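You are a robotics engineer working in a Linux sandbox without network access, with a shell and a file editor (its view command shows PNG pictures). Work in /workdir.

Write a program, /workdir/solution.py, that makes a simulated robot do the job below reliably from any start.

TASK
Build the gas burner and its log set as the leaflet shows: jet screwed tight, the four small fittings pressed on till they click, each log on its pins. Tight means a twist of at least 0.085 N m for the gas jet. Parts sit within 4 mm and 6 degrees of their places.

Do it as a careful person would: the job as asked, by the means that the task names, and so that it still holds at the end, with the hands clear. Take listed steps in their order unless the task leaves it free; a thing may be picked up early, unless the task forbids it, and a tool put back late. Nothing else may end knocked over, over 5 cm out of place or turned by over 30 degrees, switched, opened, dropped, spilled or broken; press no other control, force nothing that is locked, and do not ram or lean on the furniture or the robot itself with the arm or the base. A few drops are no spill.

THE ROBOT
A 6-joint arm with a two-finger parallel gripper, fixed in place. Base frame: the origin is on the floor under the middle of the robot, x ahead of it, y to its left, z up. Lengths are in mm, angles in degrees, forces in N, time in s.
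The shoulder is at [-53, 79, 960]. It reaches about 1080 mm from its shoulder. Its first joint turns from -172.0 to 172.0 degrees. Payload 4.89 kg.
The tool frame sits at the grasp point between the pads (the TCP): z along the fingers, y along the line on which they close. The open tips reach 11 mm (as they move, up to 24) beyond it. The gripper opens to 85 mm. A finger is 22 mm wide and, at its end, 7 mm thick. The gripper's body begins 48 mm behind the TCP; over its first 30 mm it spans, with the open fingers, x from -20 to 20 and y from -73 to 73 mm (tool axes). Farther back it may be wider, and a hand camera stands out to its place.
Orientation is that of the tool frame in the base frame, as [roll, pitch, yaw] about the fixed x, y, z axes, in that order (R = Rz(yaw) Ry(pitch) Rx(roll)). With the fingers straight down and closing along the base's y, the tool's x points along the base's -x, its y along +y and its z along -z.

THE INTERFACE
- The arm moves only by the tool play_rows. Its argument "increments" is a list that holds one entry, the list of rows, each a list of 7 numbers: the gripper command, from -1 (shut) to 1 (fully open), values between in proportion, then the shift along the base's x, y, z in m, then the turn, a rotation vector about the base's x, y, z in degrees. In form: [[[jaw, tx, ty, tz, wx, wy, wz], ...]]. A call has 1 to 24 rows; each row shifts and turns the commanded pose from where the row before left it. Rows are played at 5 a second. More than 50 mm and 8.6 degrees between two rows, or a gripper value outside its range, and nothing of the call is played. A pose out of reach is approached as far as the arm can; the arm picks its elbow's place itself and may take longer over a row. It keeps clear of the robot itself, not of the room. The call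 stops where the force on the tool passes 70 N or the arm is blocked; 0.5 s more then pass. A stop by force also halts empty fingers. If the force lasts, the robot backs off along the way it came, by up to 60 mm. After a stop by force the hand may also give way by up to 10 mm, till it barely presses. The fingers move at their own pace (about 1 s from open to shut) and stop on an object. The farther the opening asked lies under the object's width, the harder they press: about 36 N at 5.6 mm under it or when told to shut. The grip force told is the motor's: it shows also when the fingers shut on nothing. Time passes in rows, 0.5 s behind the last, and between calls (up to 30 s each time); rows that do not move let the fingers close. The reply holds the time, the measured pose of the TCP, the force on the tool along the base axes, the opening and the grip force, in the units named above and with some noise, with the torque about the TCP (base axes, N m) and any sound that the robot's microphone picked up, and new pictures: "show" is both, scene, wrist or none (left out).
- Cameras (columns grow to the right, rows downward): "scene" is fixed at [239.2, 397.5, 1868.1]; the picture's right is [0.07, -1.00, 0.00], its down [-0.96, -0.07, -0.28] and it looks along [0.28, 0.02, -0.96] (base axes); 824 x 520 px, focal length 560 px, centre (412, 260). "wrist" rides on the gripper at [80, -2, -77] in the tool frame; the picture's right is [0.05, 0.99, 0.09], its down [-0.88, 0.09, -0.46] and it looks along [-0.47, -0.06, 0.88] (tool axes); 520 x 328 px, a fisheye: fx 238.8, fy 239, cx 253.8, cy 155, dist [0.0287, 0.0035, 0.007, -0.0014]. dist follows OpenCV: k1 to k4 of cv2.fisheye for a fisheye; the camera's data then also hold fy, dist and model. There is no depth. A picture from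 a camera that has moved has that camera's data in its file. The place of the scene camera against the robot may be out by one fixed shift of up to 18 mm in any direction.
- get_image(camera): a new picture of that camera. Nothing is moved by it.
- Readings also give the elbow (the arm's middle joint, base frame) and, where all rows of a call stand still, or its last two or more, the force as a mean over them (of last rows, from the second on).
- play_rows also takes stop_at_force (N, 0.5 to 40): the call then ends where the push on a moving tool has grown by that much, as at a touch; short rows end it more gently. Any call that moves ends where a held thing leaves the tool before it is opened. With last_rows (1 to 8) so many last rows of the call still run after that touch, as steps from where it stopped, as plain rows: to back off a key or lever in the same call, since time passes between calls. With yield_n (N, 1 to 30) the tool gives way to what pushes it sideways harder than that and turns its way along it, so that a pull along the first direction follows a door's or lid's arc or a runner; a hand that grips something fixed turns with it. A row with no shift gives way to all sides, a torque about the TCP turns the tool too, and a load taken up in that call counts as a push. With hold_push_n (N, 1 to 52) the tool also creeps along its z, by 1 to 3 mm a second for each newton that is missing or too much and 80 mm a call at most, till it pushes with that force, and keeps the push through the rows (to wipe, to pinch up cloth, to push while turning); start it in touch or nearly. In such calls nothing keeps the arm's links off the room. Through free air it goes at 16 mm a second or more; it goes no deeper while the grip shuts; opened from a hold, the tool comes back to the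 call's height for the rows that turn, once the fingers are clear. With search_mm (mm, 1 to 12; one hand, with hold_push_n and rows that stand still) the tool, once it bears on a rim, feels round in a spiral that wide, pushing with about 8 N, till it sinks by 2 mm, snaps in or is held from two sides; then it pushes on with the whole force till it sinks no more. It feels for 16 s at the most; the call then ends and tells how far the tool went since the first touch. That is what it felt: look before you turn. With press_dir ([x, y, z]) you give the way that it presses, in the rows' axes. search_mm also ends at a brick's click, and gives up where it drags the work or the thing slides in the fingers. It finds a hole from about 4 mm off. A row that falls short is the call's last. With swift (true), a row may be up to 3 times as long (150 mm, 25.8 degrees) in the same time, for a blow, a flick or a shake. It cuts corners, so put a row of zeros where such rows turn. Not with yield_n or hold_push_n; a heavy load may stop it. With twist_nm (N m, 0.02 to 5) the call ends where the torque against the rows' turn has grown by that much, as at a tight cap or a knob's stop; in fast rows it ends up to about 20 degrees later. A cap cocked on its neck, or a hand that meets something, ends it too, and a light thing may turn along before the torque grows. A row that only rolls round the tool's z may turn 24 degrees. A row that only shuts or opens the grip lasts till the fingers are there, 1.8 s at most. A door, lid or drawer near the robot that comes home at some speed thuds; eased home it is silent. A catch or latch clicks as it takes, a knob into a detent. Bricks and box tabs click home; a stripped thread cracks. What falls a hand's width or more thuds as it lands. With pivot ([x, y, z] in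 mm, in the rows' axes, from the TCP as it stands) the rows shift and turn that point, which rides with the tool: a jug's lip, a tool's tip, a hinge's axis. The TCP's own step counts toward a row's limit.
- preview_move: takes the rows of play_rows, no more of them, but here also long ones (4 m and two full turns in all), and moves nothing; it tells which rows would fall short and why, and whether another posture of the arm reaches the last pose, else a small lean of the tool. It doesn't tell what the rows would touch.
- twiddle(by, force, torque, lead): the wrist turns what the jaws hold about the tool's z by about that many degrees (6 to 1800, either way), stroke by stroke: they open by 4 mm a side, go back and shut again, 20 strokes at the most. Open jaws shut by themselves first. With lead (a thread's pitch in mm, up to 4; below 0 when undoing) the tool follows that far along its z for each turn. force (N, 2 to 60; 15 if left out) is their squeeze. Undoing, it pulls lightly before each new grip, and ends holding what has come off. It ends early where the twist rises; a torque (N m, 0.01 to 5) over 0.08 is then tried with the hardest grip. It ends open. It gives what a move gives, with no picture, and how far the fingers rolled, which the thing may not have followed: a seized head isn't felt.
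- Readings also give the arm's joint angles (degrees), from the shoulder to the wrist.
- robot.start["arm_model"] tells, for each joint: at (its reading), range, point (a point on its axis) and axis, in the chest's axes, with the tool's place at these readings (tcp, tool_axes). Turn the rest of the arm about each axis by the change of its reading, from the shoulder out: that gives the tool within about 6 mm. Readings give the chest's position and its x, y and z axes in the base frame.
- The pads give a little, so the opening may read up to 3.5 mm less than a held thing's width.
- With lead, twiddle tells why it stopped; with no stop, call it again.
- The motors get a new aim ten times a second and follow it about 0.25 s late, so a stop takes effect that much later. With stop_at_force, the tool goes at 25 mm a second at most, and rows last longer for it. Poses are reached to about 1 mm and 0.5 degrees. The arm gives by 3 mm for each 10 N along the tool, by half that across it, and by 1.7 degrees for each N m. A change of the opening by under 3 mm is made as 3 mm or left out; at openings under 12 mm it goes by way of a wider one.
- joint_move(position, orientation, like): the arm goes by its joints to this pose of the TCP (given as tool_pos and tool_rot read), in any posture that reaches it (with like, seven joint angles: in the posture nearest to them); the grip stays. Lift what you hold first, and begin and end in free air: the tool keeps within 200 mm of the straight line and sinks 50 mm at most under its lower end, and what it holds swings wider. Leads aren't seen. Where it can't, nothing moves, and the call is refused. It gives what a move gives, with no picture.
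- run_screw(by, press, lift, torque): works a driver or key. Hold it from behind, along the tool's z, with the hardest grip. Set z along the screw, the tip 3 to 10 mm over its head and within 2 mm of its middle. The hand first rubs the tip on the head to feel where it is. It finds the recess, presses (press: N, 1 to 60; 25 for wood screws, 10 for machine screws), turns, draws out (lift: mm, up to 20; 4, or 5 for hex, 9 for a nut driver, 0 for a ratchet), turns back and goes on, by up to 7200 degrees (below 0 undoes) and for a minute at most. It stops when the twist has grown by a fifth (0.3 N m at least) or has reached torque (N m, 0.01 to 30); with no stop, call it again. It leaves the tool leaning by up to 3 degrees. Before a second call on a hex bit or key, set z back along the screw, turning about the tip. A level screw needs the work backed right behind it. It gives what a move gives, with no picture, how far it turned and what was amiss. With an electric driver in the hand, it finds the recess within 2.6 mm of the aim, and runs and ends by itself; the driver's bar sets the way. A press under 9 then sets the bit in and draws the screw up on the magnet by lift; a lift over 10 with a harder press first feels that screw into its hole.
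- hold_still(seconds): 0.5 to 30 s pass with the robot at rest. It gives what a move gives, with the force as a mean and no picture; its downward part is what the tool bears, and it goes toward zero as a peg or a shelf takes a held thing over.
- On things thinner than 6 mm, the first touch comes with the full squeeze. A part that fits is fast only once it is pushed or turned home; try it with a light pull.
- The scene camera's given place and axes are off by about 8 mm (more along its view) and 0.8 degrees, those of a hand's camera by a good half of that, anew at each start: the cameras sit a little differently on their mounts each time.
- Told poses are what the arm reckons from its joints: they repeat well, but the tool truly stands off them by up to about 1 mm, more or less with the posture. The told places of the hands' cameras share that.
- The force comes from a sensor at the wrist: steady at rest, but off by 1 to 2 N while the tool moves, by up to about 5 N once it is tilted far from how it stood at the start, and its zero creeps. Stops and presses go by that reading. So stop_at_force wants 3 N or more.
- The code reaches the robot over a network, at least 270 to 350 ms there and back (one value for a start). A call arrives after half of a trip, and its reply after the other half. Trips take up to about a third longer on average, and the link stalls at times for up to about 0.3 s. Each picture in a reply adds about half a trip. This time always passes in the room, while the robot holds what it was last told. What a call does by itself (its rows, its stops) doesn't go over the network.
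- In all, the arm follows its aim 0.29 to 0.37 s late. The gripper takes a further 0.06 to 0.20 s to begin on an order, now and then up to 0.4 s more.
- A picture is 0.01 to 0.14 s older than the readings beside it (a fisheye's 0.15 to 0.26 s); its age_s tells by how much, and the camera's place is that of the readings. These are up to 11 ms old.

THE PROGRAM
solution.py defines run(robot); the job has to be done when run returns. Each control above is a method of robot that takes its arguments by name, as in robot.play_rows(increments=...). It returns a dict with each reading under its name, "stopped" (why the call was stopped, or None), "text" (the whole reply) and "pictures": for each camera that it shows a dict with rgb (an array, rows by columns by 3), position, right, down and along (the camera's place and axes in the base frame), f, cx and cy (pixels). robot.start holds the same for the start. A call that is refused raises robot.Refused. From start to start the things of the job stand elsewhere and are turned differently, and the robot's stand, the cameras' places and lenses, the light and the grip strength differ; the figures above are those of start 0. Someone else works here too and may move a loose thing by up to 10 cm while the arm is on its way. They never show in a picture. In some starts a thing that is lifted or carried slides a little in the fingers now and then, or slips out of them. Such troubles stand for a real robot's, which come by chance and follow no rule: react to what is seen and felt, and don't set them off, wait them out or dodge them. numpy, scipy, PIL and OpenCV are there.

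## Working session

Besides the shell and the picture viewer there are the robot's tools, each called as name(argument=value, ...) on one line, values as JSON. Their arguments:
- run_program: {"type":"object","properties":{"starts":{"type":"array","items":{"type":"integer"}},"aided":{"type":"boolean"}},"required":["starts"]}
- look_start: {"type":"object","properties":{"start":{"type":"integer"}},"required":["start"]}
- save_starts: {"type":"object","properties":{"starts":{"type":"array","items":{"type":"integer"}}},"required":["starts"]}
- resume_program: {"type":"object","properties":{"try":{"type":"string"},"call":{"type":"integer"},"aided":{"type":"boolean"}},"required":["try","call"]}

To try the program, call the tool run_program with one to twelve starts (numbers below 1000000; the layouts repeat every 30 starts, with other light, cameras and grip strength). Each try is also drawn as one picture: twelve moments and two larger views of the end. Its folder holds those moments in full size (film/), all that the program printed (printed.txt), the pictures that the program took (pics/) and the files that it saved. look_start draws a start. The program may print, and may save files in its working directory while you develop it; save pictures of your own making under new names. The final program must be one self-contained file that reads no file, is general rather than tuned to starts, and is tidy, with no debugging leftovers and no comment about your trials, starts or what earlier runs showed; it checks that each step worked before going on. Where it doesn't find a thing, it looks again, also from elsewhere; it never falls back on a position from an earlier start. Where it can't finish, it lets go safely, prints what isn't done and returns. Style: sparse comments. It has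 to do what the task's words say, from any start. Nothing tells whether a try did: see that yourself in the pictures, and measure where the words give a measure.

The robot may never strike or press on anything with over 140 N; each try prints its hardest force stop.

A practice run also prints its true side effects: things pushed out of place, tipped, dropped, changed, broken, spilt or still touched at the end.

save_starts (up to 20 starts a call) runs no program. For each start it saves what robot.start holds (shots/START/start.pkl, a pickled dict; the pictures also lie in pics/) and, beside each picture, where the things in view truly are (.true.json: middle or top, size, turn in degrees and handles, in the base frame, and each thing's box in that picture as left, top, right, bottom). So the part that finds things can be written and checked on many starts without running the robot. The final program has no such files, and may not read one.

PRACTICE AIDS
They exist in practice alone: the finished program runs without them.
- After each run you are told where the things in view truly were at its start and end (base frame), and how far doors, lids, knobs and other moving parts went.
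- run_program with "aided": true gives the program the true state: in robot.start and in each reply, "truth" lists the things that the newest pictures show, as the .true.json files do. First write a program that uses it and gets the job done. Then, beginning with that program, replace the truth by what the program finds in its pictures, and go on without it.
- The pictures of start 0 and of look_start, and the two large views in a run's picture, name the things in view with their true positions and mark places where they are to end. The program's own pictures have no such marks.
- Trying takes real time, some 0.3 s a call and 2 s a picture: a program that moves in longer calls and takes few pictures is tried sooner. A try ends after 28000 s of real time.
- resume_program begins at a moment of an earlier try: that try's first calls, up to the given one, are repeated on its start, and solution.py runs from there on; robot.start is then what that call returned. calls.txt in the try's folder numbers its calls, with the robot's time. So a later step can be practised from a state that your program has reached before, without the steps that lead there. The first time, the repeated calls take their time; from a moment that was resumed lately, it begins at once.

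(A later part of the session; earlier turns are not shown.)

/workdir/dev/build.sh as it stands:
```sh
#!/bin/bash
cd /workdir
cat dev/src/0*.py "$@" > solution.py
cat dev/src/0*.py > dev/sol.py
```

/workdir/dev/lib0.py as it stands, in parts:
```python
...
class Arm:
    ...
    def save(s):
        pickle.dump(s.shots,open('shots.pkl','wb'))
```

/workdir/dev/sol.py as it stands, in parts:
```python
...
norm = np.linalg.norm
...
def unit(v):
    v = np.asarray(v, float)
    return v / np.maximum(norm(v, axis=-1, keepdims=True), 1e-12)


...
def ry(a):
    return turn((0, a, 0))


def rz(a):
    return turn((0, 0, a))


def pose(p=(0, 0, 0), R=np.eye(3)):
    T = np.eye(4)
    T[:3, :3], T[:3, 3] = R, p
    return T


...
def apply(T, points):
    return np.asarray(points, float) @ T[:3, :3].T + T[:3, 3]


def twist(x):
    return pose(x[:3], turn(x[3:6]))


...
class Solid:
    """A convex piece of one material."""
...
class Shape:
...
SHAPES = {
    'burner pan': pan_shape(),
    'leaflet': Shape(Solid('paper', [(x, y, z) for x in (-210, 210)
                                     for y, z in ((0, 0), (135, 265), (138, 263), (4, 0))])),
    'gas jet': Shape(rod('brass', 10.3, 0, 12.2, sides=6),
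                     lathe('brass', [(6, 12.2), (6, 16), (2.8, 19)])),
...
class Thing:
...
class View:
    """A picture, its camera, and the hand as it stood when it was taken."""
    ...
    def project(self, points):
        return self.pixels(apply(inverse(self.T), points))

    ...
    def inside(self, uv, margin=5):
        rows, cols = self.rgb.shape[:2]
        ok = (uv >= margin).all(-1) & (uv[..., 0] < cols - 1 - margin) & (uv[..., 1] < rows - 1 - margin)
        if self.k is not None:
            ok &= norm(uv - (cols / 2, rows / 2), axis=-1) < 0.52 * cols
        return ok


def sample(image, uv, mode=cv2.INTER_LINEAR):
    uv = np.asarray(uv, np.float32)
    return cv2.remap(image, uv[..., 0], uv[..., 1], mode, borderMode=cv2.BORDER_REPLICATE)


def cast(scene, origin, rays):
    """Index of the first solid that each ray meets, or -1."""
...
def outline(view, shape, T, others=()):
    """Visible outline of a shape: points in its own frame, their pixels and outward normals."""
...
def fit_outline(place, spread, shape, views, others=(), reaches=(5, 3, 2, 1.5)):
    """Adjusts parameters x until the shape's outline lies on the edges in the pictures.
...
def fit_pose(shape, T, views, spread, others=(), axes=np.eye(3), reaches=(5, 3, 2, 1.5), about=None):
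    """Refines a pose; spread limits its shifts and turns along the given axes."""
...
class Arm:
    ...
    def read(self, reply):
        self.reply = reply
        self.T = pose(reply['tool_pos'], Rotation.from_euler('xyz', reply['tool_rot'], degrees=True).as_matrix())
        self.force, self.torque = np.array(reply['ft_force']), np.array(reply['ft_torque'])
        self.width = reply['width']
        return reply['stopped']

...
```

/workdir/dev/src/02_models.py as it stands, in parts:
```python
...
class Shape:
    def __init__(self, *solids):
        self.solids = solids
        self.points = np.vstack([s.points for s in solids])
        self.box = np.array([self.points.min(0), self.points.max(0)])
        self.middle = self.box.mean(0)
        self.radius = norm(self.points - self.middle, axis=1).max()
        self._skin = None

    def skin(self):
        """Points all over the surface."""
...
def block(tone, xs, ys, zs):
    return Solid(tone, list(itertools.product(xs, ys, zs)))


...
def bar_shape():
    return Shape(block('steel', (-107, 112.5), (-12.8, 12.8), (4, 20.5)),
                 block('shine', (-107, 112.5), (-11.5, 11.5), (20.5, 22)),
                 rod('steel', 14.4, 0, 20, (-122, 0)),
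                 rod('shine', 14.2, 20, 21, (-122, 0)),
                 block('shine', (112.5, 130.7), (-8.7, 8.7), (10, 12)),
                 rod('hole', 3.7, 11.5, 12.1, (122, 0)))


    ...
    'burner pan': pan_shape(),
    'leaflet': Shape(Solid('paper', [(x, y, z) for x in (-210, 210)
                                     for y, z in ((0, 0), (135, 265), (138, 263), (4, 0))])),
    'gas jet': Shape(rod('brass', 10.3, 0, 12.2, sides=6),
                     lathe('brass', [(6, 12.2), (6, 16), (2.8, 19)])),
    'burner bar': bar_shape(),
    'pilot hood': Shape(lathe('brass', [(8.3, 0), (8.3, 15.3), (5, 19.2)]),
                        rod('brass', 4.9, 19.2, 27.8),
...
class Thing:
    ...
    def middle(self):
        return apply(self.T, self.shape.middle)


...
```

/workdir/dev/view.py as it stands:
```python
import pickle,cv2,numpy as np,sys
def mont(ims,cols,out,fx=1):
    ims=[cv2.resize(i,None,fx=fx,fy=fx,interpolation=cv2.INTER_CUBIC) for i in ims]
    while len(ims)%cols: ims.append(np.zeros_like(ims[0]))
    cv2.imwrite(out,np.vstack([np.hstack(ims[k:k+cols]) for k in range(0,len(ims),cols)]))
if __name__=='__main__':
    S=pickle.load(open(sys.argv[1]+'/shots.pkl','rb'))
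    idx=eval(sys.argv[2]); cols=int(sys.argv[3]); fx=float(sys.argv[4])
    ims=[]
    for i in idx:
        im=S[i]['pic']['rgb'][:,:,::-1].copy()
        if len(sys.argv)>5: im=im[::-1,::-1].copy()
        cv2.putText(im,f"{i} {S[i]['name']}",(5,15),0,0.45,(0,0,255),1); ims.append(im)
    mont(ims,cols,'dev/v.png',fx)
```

run_program(starts=[27,28,29], aided=true)

```text
start 27: the program ran to its end; ended at 24 s after 14 calls; force stops 0; side effects: none; picture: runs/012_start27/film.png
truly, at the start (base frame, mm): burner bar middle [238.0, 804.0, 757.0], turned 67.0 degrees; grate bar middle [618.0, 598.0, 781.0], turned 140.0 degrees; grate bar middle [684.0, 460.0, 781.0], turned -48.0 degrees; oak log middle [75.0, 910.0, 767.0], turned 56.0 degrees; ash log middle [134.0, 848.0, 767.0], turned 44.0 degrees; birch log middle [804.0, 609.0, 754.0], turned 136.0 degrees; charred log middle [716.0, 400.0, 754.0], turned 36.0 degrees; birch log middle [758.0, 563.0, 754.0], turned 149.0 degrees; gas jet middle [801.0, 459.0, 752.0], turned -81.0 degrees; pilot hood middle [834.0, 325.0, 751.0], turned -64.0 degrees; spark electrode middle [875.0, 498.0, 751.0], turned 178.0 degrees; flame sensor middle [711.0, 681.0, 749.0], turned 154.0 degrees; igniter button middle [585.0, 407.0, 753.0], turned -179.0 degrees
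truly, at the end (base frame, mm): burner bar middle [238.0, 804.0, 757.0], turned 67.0 degrees; grate bar middle [618.0, 598.0, 781.0], turned 140.0 degrees; grate bar middle [684.0, 460.0, 781.0], turned -48.0 degrees; oak log middle [75.0, 910.0, 767.0], turned 56.0 degrees; ash log middle [134.0, 848.0, 767.0], turned 44.0 degrees; birch log middle [804.0, 609.0, 754.0], turned 136.0 degrees; charred log middle [716.0, 400.0, 754.0], turned 36.0 degrees; birch log middle [758.0, 563.0, 754.0], turned 149.0 degrees; gas jet middle [801.0, 459.0, 752.0], turned -81.0 degrees; pilot hood middle [834.0, 325.0, 751.0], turned -64.0 degrees; spark electrode middle [875.0, 498.0, 751.0], turned 178.0 degrees; flame sensor middle [711.0, 681.0, 749.0], turned 154.0 degrees; igniter button middle [585.0, 407.0, 753.0], turned -179.0 degrees

start 28: the program ran to its end; ended at 22 s after 13 calls; force stops 0; side effects: none; picture: runs/012_start28/film.png
truly, at the start (base frame, mm): burner bar middle [610.0, 746.0, 746.0], turned 139.0 degrees; grate bar middle [484.0, 399.0, 776.0], turned 61.0 degrees; grate bar middle [702.0, 385.0, 776.0], turned -36.0 degrees; oak log middle [217.0, 849.0, 762.0], turned 58.0 degrees; ash log middle [117.0, 921.0, 762.0], turned 57.0 degrees; birch log middle [868.0, 409.0, 749.0], turned -73.0 degrees; charred log middle [742.0, 248.0, 749.0], turned 138.0 degrees; birch log middle [884.0, 659.0, 749.0], turned -99.0 degrees; gas jet middle [677.0, 513.0, 747.0], turned -55.0 degrees; pilot hood middle [615.0, 297.0, 746.0], turned 130.0 degrees; spark electrode middle [652.0, 425.0, 746.0], turned -107.0 degrees; flame sensor middle [773.0, 334.0, 744.0], turned -79.0 degrees; igniter button middle [780.0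, 485.0, 748.0], turned -27.0 degrees
truly, at the end (base frame, mm): burner bar middle [610.0, 746.0, 746.0], turned 139.0 degrees; grate bar middle [484.0, 399.0, 776.0], turned 61.0 degrees; grate bar middle [702.0, 385.0, 776.0], turned -36.0 degrees; oak log middle [217.0, 849.0, 762.0], turned 58.0 degrees; ash log middle [117.0, 921.0, 762.0], turned 57.0 degrees; birch log middle [868.0, 409.0, 749.0], turned -73.0 degrees; charred log middle [742.0, 248.0, 749.0], turned 138.0 degrees; birch log middle [884.0, 659.0, 749.0], turned -99.0 degrees; gas jet middle [677.0, 513.0, 747.0], turned -55.0 degrees; pilot hood middle [615.0, 297.0, 746.0], turned 130.0 degrees; spark electrode middle [652.0, 425.0, 746.0], turned -107.0 degrees; flame sensor middle [773.0, 334.0, 744.0], turned -79.0 degrees; igniter button middle [780.0, 485.0, 748.0], turned -27.0 degrees; wooden rest middle [287.0, 797.0, 741.0], turned -25.0 degrees; burner pan middle [492.0, 626.0, 762.0], turned -46.0 degrees

start 29: the program ran to its end; ended at 24 s after 14 calls; force stops 0; side effects: none; picture: runs/012_start29/film.png
truly, at the start (base frame, mm): burner bar middle [217.0, 710.0, 759.0], turned 41.0 degrees; grate bar middle [527.0, 282.0, 783.0], turned -100.0 degrees; grate bar middle [628.0, 390.0, 783.0], turned 22.0 degrees; oak log middle [22.0, 857.0, 768.0], turned 53.0 degrees; ash log middle [120.0, 790.0, 768.0], turned -126.0 degrees; birch log middle [814.0, 218.0, 756.0], turned -100.0 degrees; charred log middle [799.0, 485.0, 756.0], turned 96.0 degrees; birch log middle [558.0, 642.0, 756.0], turned 123.0 degrees; gas jet middle [304.0, 444.0, 753.0], turned -25.0 degrees; pilot hood middle [647.0, 543.0, 753.0], turned -15.0 degrees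; spark electrode middle [689.0, 255.0, 752.0], turned -88.0 degrees; flame sensor middle [735.0, 333.0, 751.0], turned 110.0 degrees; igniter button middle [329.0, 399.0, 754.0], turned -49.0 degrees
truly, at the end (base frame, mm): burner bar middle [217.0, 710.0, 759.0], turned 41.0 degrees; grate bar middle [527.0, 282.0, 783.0], turned -100.0 degrees; grate bar middle [628.0, 390.0, 783.0], turned 22.0 degrees; oak log middle [22.0, 857.0, 768.0], turned 53.0 degrees; ash log middle [120.0, 790.0, 768.0], turned -126.0 degrees; birch log middle [814.0, 218.0, 756.0], turned -100.0 degrees; charred log middle [799.0, 485.0, 756.0], turned 96.0 degrees; birch log middle [558.0, 642.0, 756.0], turned 123.0 degrees; gas jet middle [304.0, 444.0, 753.0], turned -25.0 degrees; pilot hood middle [647.0, 543.0, 753.0], turned -15.0 degrees; spark electrode middle [689.0, 255.0, 752.0], turned -88.0 degrees; flame sensor middle [735.0, 333.0, 751.0], turned 110.0 degrees; igniter button middle [329.0, 399.0, 754.0], turned -49.0 degrees
```

```bash
cd /workdir && cat > dev/data.py <<'EOF'
import sys; sys.path.insert(0,'dev')
from sol import *
import pickle,glob,os
def truth_things(truth):
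    seen={}
    for t in truth:
        if 'centre' in t: seen[(t['name'],)+tuple(np.round(np.array(t['centre'])/8))]=t
    out=[]
    for t in seen.values():
        if any(o['name']==t['name'] and norm(np.array(o['centre'])-t['centre'])<5 for o in out): continue
        out.append(t)
    return out
def to_thing(t):
    n=t['name']; c=np.array(t['centre'],float)
    if n not in SHAPES: return None
    R=rz(t['yaw']+(90 if n=='grate bar' else 0))
    if t['tilt']>60: R=R@ry(t['tilt'])
    th=Thing(n,pose(c-R@SHAPES[n].middle,R)); th.truth=t
    return th
def load(i):
    d=pickle.load(open(glob.glob(f'runs/0??_start{i}/survey.pkl')[0],'rb'))
    views=[View(*w) for w in d['wrist']]
    tr=truth_things(d['truth'])
    f=f'dev/cache/mount{i}.npy'
    things=[x for x in map(to_thing,tr) if x]
    if os.path.exists(f): mount=np.load(f)
    else:
        sol=[Solid(s.tone,apply(t.T,s.points)) for t in things if t.name in('burner pan','oak log','ash log','birch log','charred log','grate bar') for s in t.shape.solids]
        x,ag=fit_outline(lambda y,v:(v.told@twist(y),np.eye(4)),[4,4,4,.8,.8,.8],Shape(*sol),views,reaches=(7,5,4,3,2,1.5))
        mount=twist(x); os.makedirs('dev/cache',exist_ok=True); np.save(f,mount); print(i,x.round(2),round(ag,2))
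    table=[t for t in tr if t['name']=='oak log'][0]['foot_top_z'][0]
    return dict(views=views,things=things,mount=mount,table=table,truth=tr,scene=d['scene'])
def calibrated(i):
    d=load(i)
    for v in d['views']: v.T=v.told@d['mount']
    return d
if __name__=='__main__':
    for i in range(30):
        d=load(i)
        names=[t['name'] for t in d['truth']]
        if len(names)!=16: print(i,len(names),[n for n in list(SHAPES)+['wooden rest'] if n not in names])
    print([t for t in d['truth'] if t['name'] in('leaflet','wooden rest')])
EOF
python3 dev/data.py
```

```text
0 [ 2.56  4.35 -2.73 -0.38 -0.   -0.19] 0.85
1 [ 3.9   1.34  6.08 -0.1   0.75  0.2 ] 0.85
1 15 ['leaflet']
2 [ 1.48 -2.89  5.65  0.58  0.36  0.24] 0.85
3 [-0.31  1.5  -2.06  0.21 -0.21 -0.17] 0.87
3 14 ['leaflet', 'wooden rest']
4 [-2.34  0.07 -5.53 -0.41  0.34 -0.64] 0.82
4 15 ['leaflet']
5 [ 0.95  1.24 -0.51  0.28  0.22  0.17] 0.85
6 [-0.06  1.6   3.34  0.36 -0.01  0.12] 0.86
6 15 ['leaflet']
7 [-0.38  1.57  3.22  0.27 -0.28 -0.04] 0.87
7 15 ['leaflet']
8 [ 2.86 -2.31  1.14  0.31  0.44  0.23] 0.83
9 [ 1.73 -2.29 -2.21  0.2  -0.2  -0.41] 0.87
10 [ 2.43 -1.82 -1.18  0.1   0.4   0.13] 0.86
10 15 ['leaflet']
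11 [ 5.29 -6.28  4.23 -0.15  0.08 -0.01] 0.82
12 [-1.57 -4.51  2.2  -0.24  0.08  0.02] 0.81
12 15 ['leaflet']
13 [ 3.27 -3.06  2.5   0.07  0.08  0.22] 0.88
14 [-3.43 -0.33 -4.51 -0.27  0.09 -0.35] 0.83
14 15 ['leaflet']
15 [ 2.81  0.84 15.81  0.53 -0.14  0.25] 0.86
15 15 ['leaflet']
16 [-3.12 -1.51 -5.69  0.2   0.25  0.27] 0.86
16 15 ['leaflet']
17 [ 1.44  5.48 -0.21 -0.15  0.63 -0.18] 0.83
18 [ 3.88  0.13  9.24  0.27 -0.47 -0.15] 0.85
18 15 ['leaflet']
19 [  0.17  -6.34 -10.06  -0.85  -0.14   0.3 ] 0.85
19 15 ['leaflet']
20 [ 1.09 -3.67  1.42  0.26 -0.19  0.35] 0.83
20 15 ['leaflet']
21 [ 4.51  0.   -3.02  0.1  -0.33  0.07] 0.91
21 15 ['leaflet']
22 [-6.75 -0.01  6.67  0.14 -0.22  0.12] 0.88
23 [ 1.07 -4.84  4.18 -0.07 -0.67 -0.4 ] 0.87
23 15 ['leaflet']
24 [ 3.52 -2.64 -3.61  0.52 -0.07 -0.05] 0.88
24 15 ['leaflet']
25 [-3.03  0.15  7.49 -0.02  0.24  0.38] 0.83
25 15 ['leaflet']
26 [ 3.75  3.26  6.93  0.15 -0.48 -0.33] 0.83
26 15 ['leaflet']
27 [ 4.24 -0.57  0.12  0.34 -0.26 -0.73] 0.85
27 15 ['leaflet']
28 [10.59 -6.82 -1.48  0.25 -0.1   0.16] 0.87
28 15 ['leaflet']
29 [-0.34 -1.48  8.59 -0.17 -0.63 -0.02] 0.88
[{'name': 'wooden rest', 'centre': [261.0, 756.0, 748.0], 'size': [50.0, 156.0, 8.0], 'yaw': -55.0, 'tilt': 0, 'foot_top_z': [744.0, 752.0]}, {'name': 'leaflet', 'centre': [646.0, 826.0, 877.0], 'size': [420.0, 193.0, 265.0], 'yaw': -40.0, 'tilt': 0, 'foot_top_z': [744.0, 1009.0]}]
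```

```bash
cd /workdir && cat > dev/t.py <<'EOF'
from data import *
import collections
out={}
for i in range(30):
    d=calibrated(i); S=collections.defaultdict(list)
    things=[t for t in d['things'] if t.name!='leaflet']
    for t in things:
        if t.truth['tilt']>60:
            best=None
            for a in (0,90,180,270):
                R=rz(t.truth['yaw']+a)@ry(t.truth['tilt']); T=pose(np.array(t.truth['centre'])-R@t.shape.middle,R)
                T,ag=fit_pose(t.shape,T,d['views'],[2,2,.3,.1,.1,5],reaches=(2,1.5))
                if best is None or ag>best[0]: best=(ag,T,a)
            t.T=best[1]; t.ag=best[0]; t.a=best[2]
    print(i,[(t.name[:5],t.a,round(t.ag,2)) for t in things if hasattr(t,'a')])
    tv=[]
    for v in d['views']:
        uv=np.dstack(np.meshgrid(np.arange(520),np.arange(328))).reshape(-1,2)
        rays=v.rays(uv); scene=[(t.shape,t.T) for t in things]+v.hand
        k=cast(scene,v.T[:3,3],rays)
        names=np.array([t.name+':'+s.tone for t in things for s in t.shape.solids]+['hand']*len(v.hand[0][0].solids)+['bg'])
        lab=names[k].reshape(328,520)
        ok=v.inside(uv).reshape(328,520)&(rays[:,2]<-0.6).reshape(328,520)
        for n in set(lab.ravel())-{'hand','bg'}:
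            m=cv2.erode(np.uint8((lab==n)&ok),np.ones((3,3)))>0
            S[n]+=list(v.rgb[m])
        big=np.uint8(np.char.find(lab,'log')>=0)
        m=(cv2.dilate(big,np.ones((41,41)))>0)&(cv2.erode(np.uint8(lab=='bg'),np.ones((13,13)))>0)&ok
        S['table']+=list(v.rgb[m]); tv.append(np.median(v.rgb[m],0)[1] if m.sum()>50 else 0)
    print('   ',tv)
    out[i]={k:np.array(x) for k,x in S.items()}
    pickle.dump({t.name:t.T for t in things if hasattr(t,'a')},open(f'dev/cache/lying{i}.pkl','wb'))
pickle.dump(out,open('dev/cache/cols.pkl','wb'))
EOF
python3 dev/t.py | head -24
```

```text
0 [('pilot', 180, np.float64(0.91)), ('spark', 0, np.float64(0.72)), ('flame', 0, np.float64(0.95))]
    [np.float64(175.0), np.float64(141.0), np.float64(136.0), np.float64(148.0), np.float64(136.0), np.float64(134.0)]
1 [('pilot', 180, np.float64(0.91)), ('spark', 0, np.float64(0.74)), ('flame', 0, np.float64(0.97))]
    [np.float64(162.0), np.float64(165.0), np.float64(141.0), np.float64(155.0), np.float64(144.0), np.float64(178.0)]
2 [('pilot', 180, np.float64(0.78)), ('spark', 0, np.float64(0.86)), ('flame', 0, np.float64(0.78))]
    [np.float64(122.0), np.float64(112.0), np.float64(110.0), np.float64(112.0), np.float64(116.0), np.float64(114.0)]
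3 [('pilot', 180, np.float64(0.83)), ('spark', 0, np.float64(0.8)), ('flame', 0, np.float64(1.0))]
    [np.float64(149.0), np.float64(150.0), np.float64(144.0), np.float64(139.0), np.float64(131.0), np.float64(156.0)]
4 [('pilot', 180, np.float64(0.64)), ('spark', 0, np.float64(0.76)), ('flame', 0, np.float64(0.91))]
    [np.float64(96.0), np.float64(92.0), np.float64(96.0), np.float64(102.0), np.float64(84.0), np.float64(84.0)]
5 [('pilot', 180, np.float64(0.95)), ('spark', 0, np.float64(0.71)), ('flame', 0, np.float64(0.98))]
    [np.float64(151.0), np.float64(126.0), np.float64(130.0), np.float64(143.0), np.float64(135.0), np.float64(155.0)]
6 [('pilot', 180, np.float64(0.85)), ('spark', 0, np.float64(0.63)), ('flame', 0, np.float64(0.95))]
    [np.float64(135.0), np.float64(138.0), np.float64(130.0), np.float64(123.0), np.float64(118.0), np.float64(132.0)]
7 [('pilot', 180, np.float64(0.89)), ('spark', 0, np.float64(0.88)), ('flame', 0, np.float64(0.92))]
    [np.float64(157.0), np.float64(147.0), np.float64(154.0), np.float64(115.0), np.float64(149.0), np.float64(148.0)]
8 [('pilot', 180, np.float64(0.93)), ('spark', 0, np.float64(0.69)), ('flame', 0, np.float64(0.95))]
    [np.float64(130.0), np.float64(126.0), np.float64(124.0), np.float64(110.0), np.float64(126.0), np.float64(119.0)]
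9 [('pilot', 180, np.float64(0.92)), ('spark', 0, np.float64(0.85)), ('flame', 90, np.float64(0.39))]
    [np.float64(176.0), np.float64(195.0), np.float64(185.0), np.float64(191.5), np.float64(178.0), np.float64(190.0)]
10 [('pilot', 180, np.float64(0.88)), ('spark', 0, np.float64(0.72)), ('flame', 0, np.float64(0.98))]
    [np.float64(165.0), np.float64(169.0), np.float64(170.0), np.float64(169.0), np.float64(165.0), np.float64(190.0)]
11 [('pilot', 180, np.float64(0.88)), ('spark', 0, np.float64(0.78)), ('flame', 0, np.float64(0.99))]
    [np.float64(159.0), np.float64(158.0), np.float64(152.0), np.float64(154.0), np.float64(141.0), np.float64(141.0)]
```

```bash
cd /workdir && python3 dev/t.py > dev/t.out; grep -v '^ ' dev/t.out | sed 's/np.float64//g' | awk '{print}' | grep -v "180.*, 0, .*, 0, " ; cat > dev/t2.py <<'EOF'
import pickle,numpy as np,cv2
C=pickle.load(open('dev/cache/cols.pkl','rb'))
keys=['table','burner pan:pan','burner pan:label','burner pan:brass','gas jet:brass','pilot hood:brass','flame sensor:copper','igniter button:red','spark electrode:white','birch log:white','ash log:ash','burner bar:shine','burner bar:steel','oak log:oak','charred log:iron','grate bar:iron']
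def feat(x):
    l=np.log(np.asarray(x,float)+12); return np.stack([l.mean(-1),l[...,0]-l[...,1],l[...,1]-l[...,2]],-1)
im=np.zeros((len(keys)*40,30*50+220,3),np.uint8)
rng=np.random.default_rng(0)
for r,k in enumerate(keys):
    F=[];W=[];G=[]
    for i in range(30):
        x=C[i].get(k,[])
        if len(x)<3: continue
        p=x[rng.integers(len(x),size=100)]; p=p[np.argsort(p.astype(int).sum(1))]
        im[r*40:r*40+40,220+i*50:270+i*50]=cv2.resize(p.reshape(10,10,3)[...,::-1],(50,40),interpolation=cv2.INTER_NEAREST)
        f=feat(x); m=np.median(f,0)
        F.append(m-np.median(feat(C[i]['burner pan:pan']),0)); G.append(m-np.median(feat(C[i]['table']),0)); W.append(f.std(0))
    F=np.array(F);G=np.array(G)
    print(f"{k:24s}",'vs pan',F.mean(0).round(2),F.std(0).round(2),'vs table',G.mean(0).round(2),G.std(0).round(2),'within',np.mean(W,0).round(2))
    cv2.putText(im,k,(2,r*40+25),0,0.55,(255,255,255),1)
cv2.imwrite('dev/v.png',im)
print(np.array([np.median(feat(C[i]['burner pan:pan']),0) for i in range(30)]).std(0),np.array([np.median(feat(C[i]['burner pan:pan']),0) for i in range(30)]).mean(0))
EOF
python3 dev/t2.py
```

```text
9 [('pilot', 180, (0.92)), ('spark', 0, (0.85)), ('flame', 90, (0.39))]
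table                    vs pan [0.55 0.11 0.22] [0.1  0.05 0.07] vs table [0. 0. 0.] [0. 0. 0.] within [0.11 0.02 0.03]
burner pan:pan           vs pan [0. 0. 0.] [0. 0. 0.] vs table [-0.55 -0.11 -0.22] [0.1  0.05 0.07] within [0.08 0.02 0.02]
burner pan:label         vs pan [0.7  0.01 0.02] [0.04 0.01 0.  ] vs table [ 0.15 -0.1  -0.19] [0.1  0.05 0.07] within [0.15 0.01 0.01]
burner pan:brass         vs pan [0.12 0.25 0.64] [0.15 0.05 0.11] vs table [-0.43  0.14  0.42] [0.2  0.06 0.13] within [0.29 0.05 0.17]
gas jet:brass            vs pan [-0.07  0.28  0.75] [0.2  0.06 0.16] vs table [-0.63  0.17  0.54] [0.21 0.06 0.16] within [0.32 0.05 0.19]
pilot hood:brass         vs pan [0.11 0.24 0.69] [0.16 0.05 0.14] vs table [-0.44  0.14  0.47] [0.17 0.06 0.13] within [0.26 0.04 0.13]
flame sensor:copper      vs pan [-0.04  0.55  0.57] [0.17 0.07 0.18] vs table [-0.59  0.44  0.35] [0.18 0.08 0.16] within [0.29 0.09 0.14]
igniter button:red       vs pan [-0.04  0.96  0.09] [0.11 0.11 0.19] vs table [-0.59  0.85 -0.12] [0.12 0.11 0.2 ] within [0.22 0.11 0.08]
spark electrode:white    vs pan [0.87 0.02 0.06] [0.11 0.01 0.01] vs table [ 0.32 -0.08 -0.16] [0.11 0.04 0.06] within [0.12 0.01 0.01]
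birch log:white          vs pan [0.78 0.04 0.08] [0.1  0.01 0.02] vs table [ 0.23 -0.06 -0.13] [0.1  0.04 0.06] within [0.2  0.03 0.04]
ash log:ash              vs pan [0.15 0.07 0.09] [0.1  0.01 0.02] vs table [-0.4  -0.04 -0.13] [0.11 0.04 0.06] within [0.22 0.03 0.04]
burner bar:shine         vs pan [0.61 0.01 0.04] [0.11 0.01 0.01] vs table [ 0.06 -0.09 -0.18] [0.12 0.05 0.07] within [0.14 0.01 0.02]
burner bar:steel         vs pan [0.09 0.09 0.18] [0.08 0.03 0.03] vs table [-0.46 -0.01 -0.03] [0.1  0.05 0.07] within [0.11 0.03 0.04]
oak log:oak              vs pan [-0.24  0.27  0.3 ] [0.1  0.04 0.08] vs table [-0.79  0.16  0.08] [0.11 0.04 0.08] within [0.21 0.03 0.05]
charred log:iron         vs pan [-0.54  0.06  0.07] [0.1  0.02 0.02] vs table [-1.09 -0.05 -0.15] [0.09 0.04 0.06] within [0.17 0.04 0.06]
grate bar:iron           vs pan [-0.36  0.03  0.04] [0.11 0.01 0.01] vs table [-0.92 -0.08 -0.18] [0.09 0.04 0.06] within [0.19 0.03 0.05]
[0.13342748 0.05842498 0.04932644] [ 4.43067267 -0.0125045   0.0378631 ]
```

View /workdir/dev/v.png

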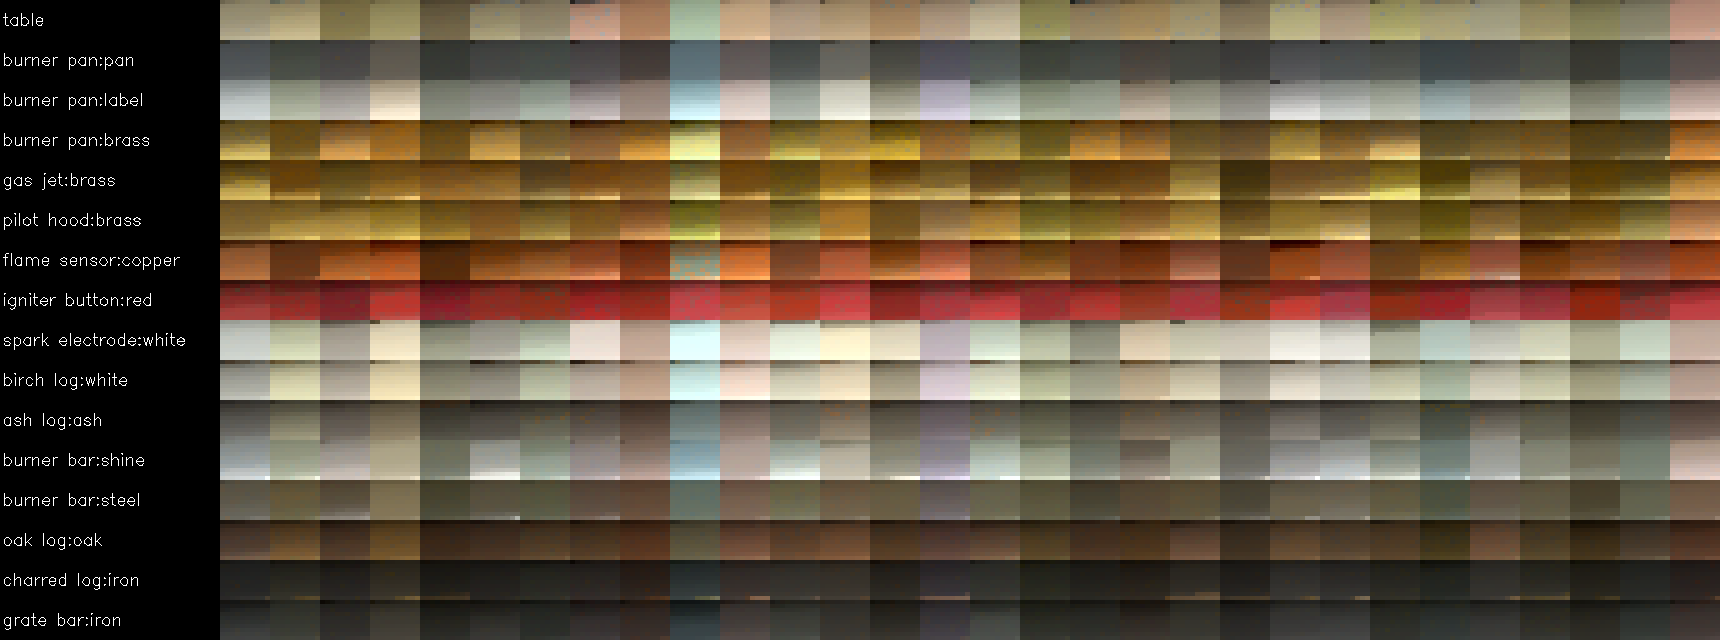

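```bash
cd /workdir && cat > dev/t.py <<'EOF'
from data import *
from view import mont
ims=[]
for i in (9,11,28,4,0,29):
    d=calibrated(i)
    pan=[t for t in d['things'] if t.name=='burner pan'][0]
    lf=[t for t in d['truth'] if t['name']=='leaflet']
    F=pan.T if not lf else pose(pan.T[:3,3],rz(lf[0]['yaw']))
    g=np.dstack(np.meshgrid(np.arange(-750,750,2.),np.arange(550,-350,-2.)))
    P=apply(F,np.dstack([g,np.zeros(g.shape[:2])]))
    acc=np.zeros(g.shape[:2]+(3,));W=np.zeros(g.shape[:2])+1e-9
    for v in d['views']:
        uv=v.project(P); 
        a=np.dstack(np.meshgrid(np.arange(0,520,4),np.arange(0,328,4))).reshape(-1,2)
        free=(cast(v.hand,v.T[:3,3],v.rays(a))<0)&v.inside(a)
        free=cv2.erode(np.uint8(free.reshape(82,130)),np.ones((3,3))).astype(np.float32)
        w=sample(free,uv/4)*v.inside(uv)*(unit(P-v.T[:3,3])[...,2]**4)
        acc+=sample(v.rgb,uv)*w[...,None];W+=w
    ims.append(np.uint8(acc/W[...,None])[...,::-1])
mont(ims,2,'dev/v.png')
EOF
python3 dev/t.py
```

```text
(no output)
```

View /workdir/dev/v.png

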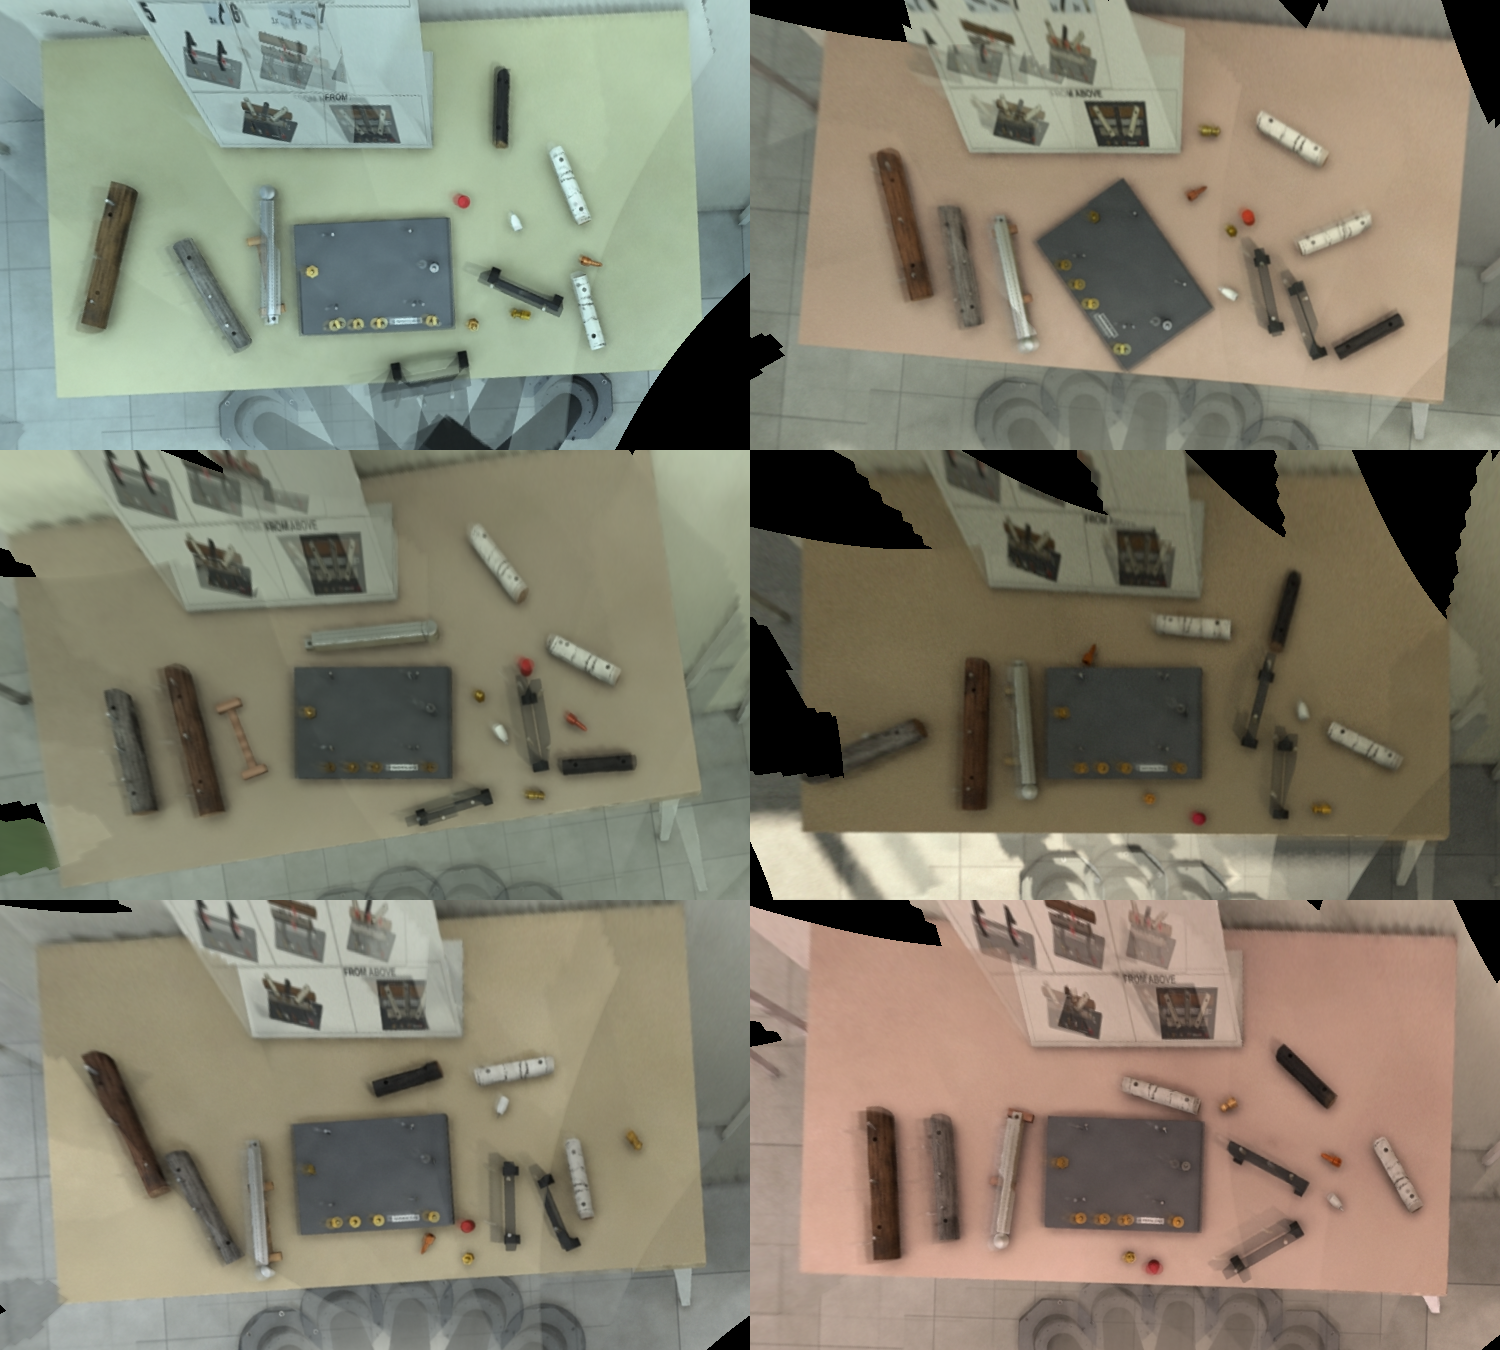

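```bash
cd /workdir && python3 - <<'EOF'
import re
p='dev/src/02_models.py'; s=open(p).read()
s=s.replace("""    'leaflet': Shape(Solid('paper', [(x, y, z) for x in (-210, 210)
                                     for y, z in ((0, 0), (135, 265), (138, 263), (4, 0))])),
""","""    'leaflet': Shape(Solid('paper', [(x, y, z) for x in (-210, 210)
                                     for y, z in ((0, 0), (135, 265), (138, 263), (4, 0))]),
                     block('card', (-210, 210), (4, 193), (0, 3))),
    'wooden rest': Shape(block('wood', (-62, 62), (-8, 8), (0, 6)),
                         *[block('wood', (s * 62, s * 78), (-25, 25), (0, 8)) for s in (-1, 1)]),
""")
s=s.replace("""        self._skin = None

    def skin(self):""","""        self.tone, self._skin = solids[0].tone, None

    def holds(self, points):
        return np.any([(points @ s.planes[:, :3].T + s.planes[:, 3]).max(-1) < 0 for s in self.solids], axis=0)

    def skin(self):""")
s=s.replace("""    return Shape(block('steel', (-107, 112.5), (-12.8, 12.8), (4, 20.5)),
                 block('shine', (-107, 112.5), (-11.5, 11.5), (20.5, 22)),
""","""    return Shape(block('shine', (-107, 112.5), (-11.5, 11.5), (20.5, 22)),
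                 block('steel', (-107, 112.5), (-12.8, 12.8), (4, 20.5)),
""")
open(p,'w').write(s)
p='dev/data.py'; s=open(p).read()
s=s.replace("(90 if n=='grate bar' else 0))","(90 if n in('grate bar','wooden rest') else 180 if n=='pilot hood' and t['tilt']>60 else 0))")
open(p,'w').write(s)
EOF
dev/build.sh; cat > dev/t.py <<'EOF'
from data import *
from view import mont
def feat(x):
    l=np.log(np.asarray(x,float)+12); return np.stack([l.mean(-1),l[...,0]-l[...,1],l[...,1]-l[...,2]],-1)
C=pickle.load(open('dev/cache/cols.pkl','rb'))
def over(v,things,c,half=70,fx=4):
    im=cv2.resize(v.rgb[:,:,::-1],None,fx=fx,fy=fx,interpolation=cv2.INTER_CUBIC)
    for t in things:
        for u in outline(v,t.shape,t.T)[1]:
            q=(u+.5)*fx-.5; cv2.circle(im,(int(q[0]),int(q[1])),1,(0,255,0),-1)
    u=(v.project(c)*fx).astype(int); im=cv2.copyMakeBorder(im,*[half*fx]*4,0)
    return im[u[1]:u[1]+2*half*fx,u[0]:u[0]+2*half*fx]
ims=[]
for i in (28,14,26,23,21,2):
    d=calibrated(i); r=[t for t in d['things'] if t.name=='wooden rest'][0]; b=[t for t in d['things'] if t.name=='burner bar'][0]
    v=min(d['views'],key=lambda v:norm(v.project(r.middle())-(260,130)))
    ims.append(over(v,[r,b],r.middle(),100,3)); print(b.truth)
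    P=apply(r.T,[(x,y,7) for x in(-70,70) for y in np.arange(-20,21,4)])
    f=np.median(feat(sample(v.rgb,v.project(P)[None])[0]),0)
    print(i,(f-np.median(feat(C[i]['burner pan:pan']),0)).round(2),(np.median(feat(C[i]['table']),0)-np.median(feat(C[i]['burner pan:pan']),0)).round(2))
mont(ims,3,'dev/v.png')
EOF
python3 dev/t.py
```

```text
{'name': 'burner bar', 'centre': [610.0, 746.0, 746.0], 'size': [268.0, 29.0, 22.0], 'yaw': 139.0, 'tilt': 1, 'foot_top_z': [733.0, 759.0]}
28 [0.55 0.23 0.19] [0.55 0.1  0.15]
{'name': 'burner bar', 'centre': [365.0, 673.0, 752.0], 'size': [268.0, 29.0, 22.0], 'yaw': 44.0, 'tilt': 6, 'foot_top_z': [735.0, 770.0]}
14 [0.47 0.21 0.45] [0.54 0.11 0.26]
{'name': 'burner bar', 'centre': [323.0, 814.0, 751.0], 'size': [268.0, 29.0, 22.0], 'yaw': -119.0, 'tilt': 2, 'foot_top_z': [736.0, 766.0]}
26 [0.38 0.19 0.42] [0.51 0.08 0.24]
{'name': 'burner bar', 'centre': [247.0, 611.0, 764.0], 'size': [268.0, 29.0, 22.0], 'yaw': 42.0, 'tilt': 0, 'foot_top_z': [753.0, 775.0]}
23 [0.15 0.24 0.29] [0.58 0.06 0.35]
{'name': 'burner bar', 'centre': [418.0, 620.0, 745.0], 'size': [268.0, 29.0, 22.0], 'yaw': 42.0, 'tilt': 1, 'foot_top_z': [731.0, 759.0]}
21 [0.44 0.27 0.28] [0.61 0.05 0.3 ]
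{'name': 'burner bar', 'centre': [621.0, -212.0, 745.0], 'size': [268.0, 29.0, 22.0], 'yaw': -49.0, 'tilt': 7, 'foot_top_z': [730.0, 760.0]}
2 [0.49 0.19 0.2 ] [0.33 0.06 0.4 ]
```

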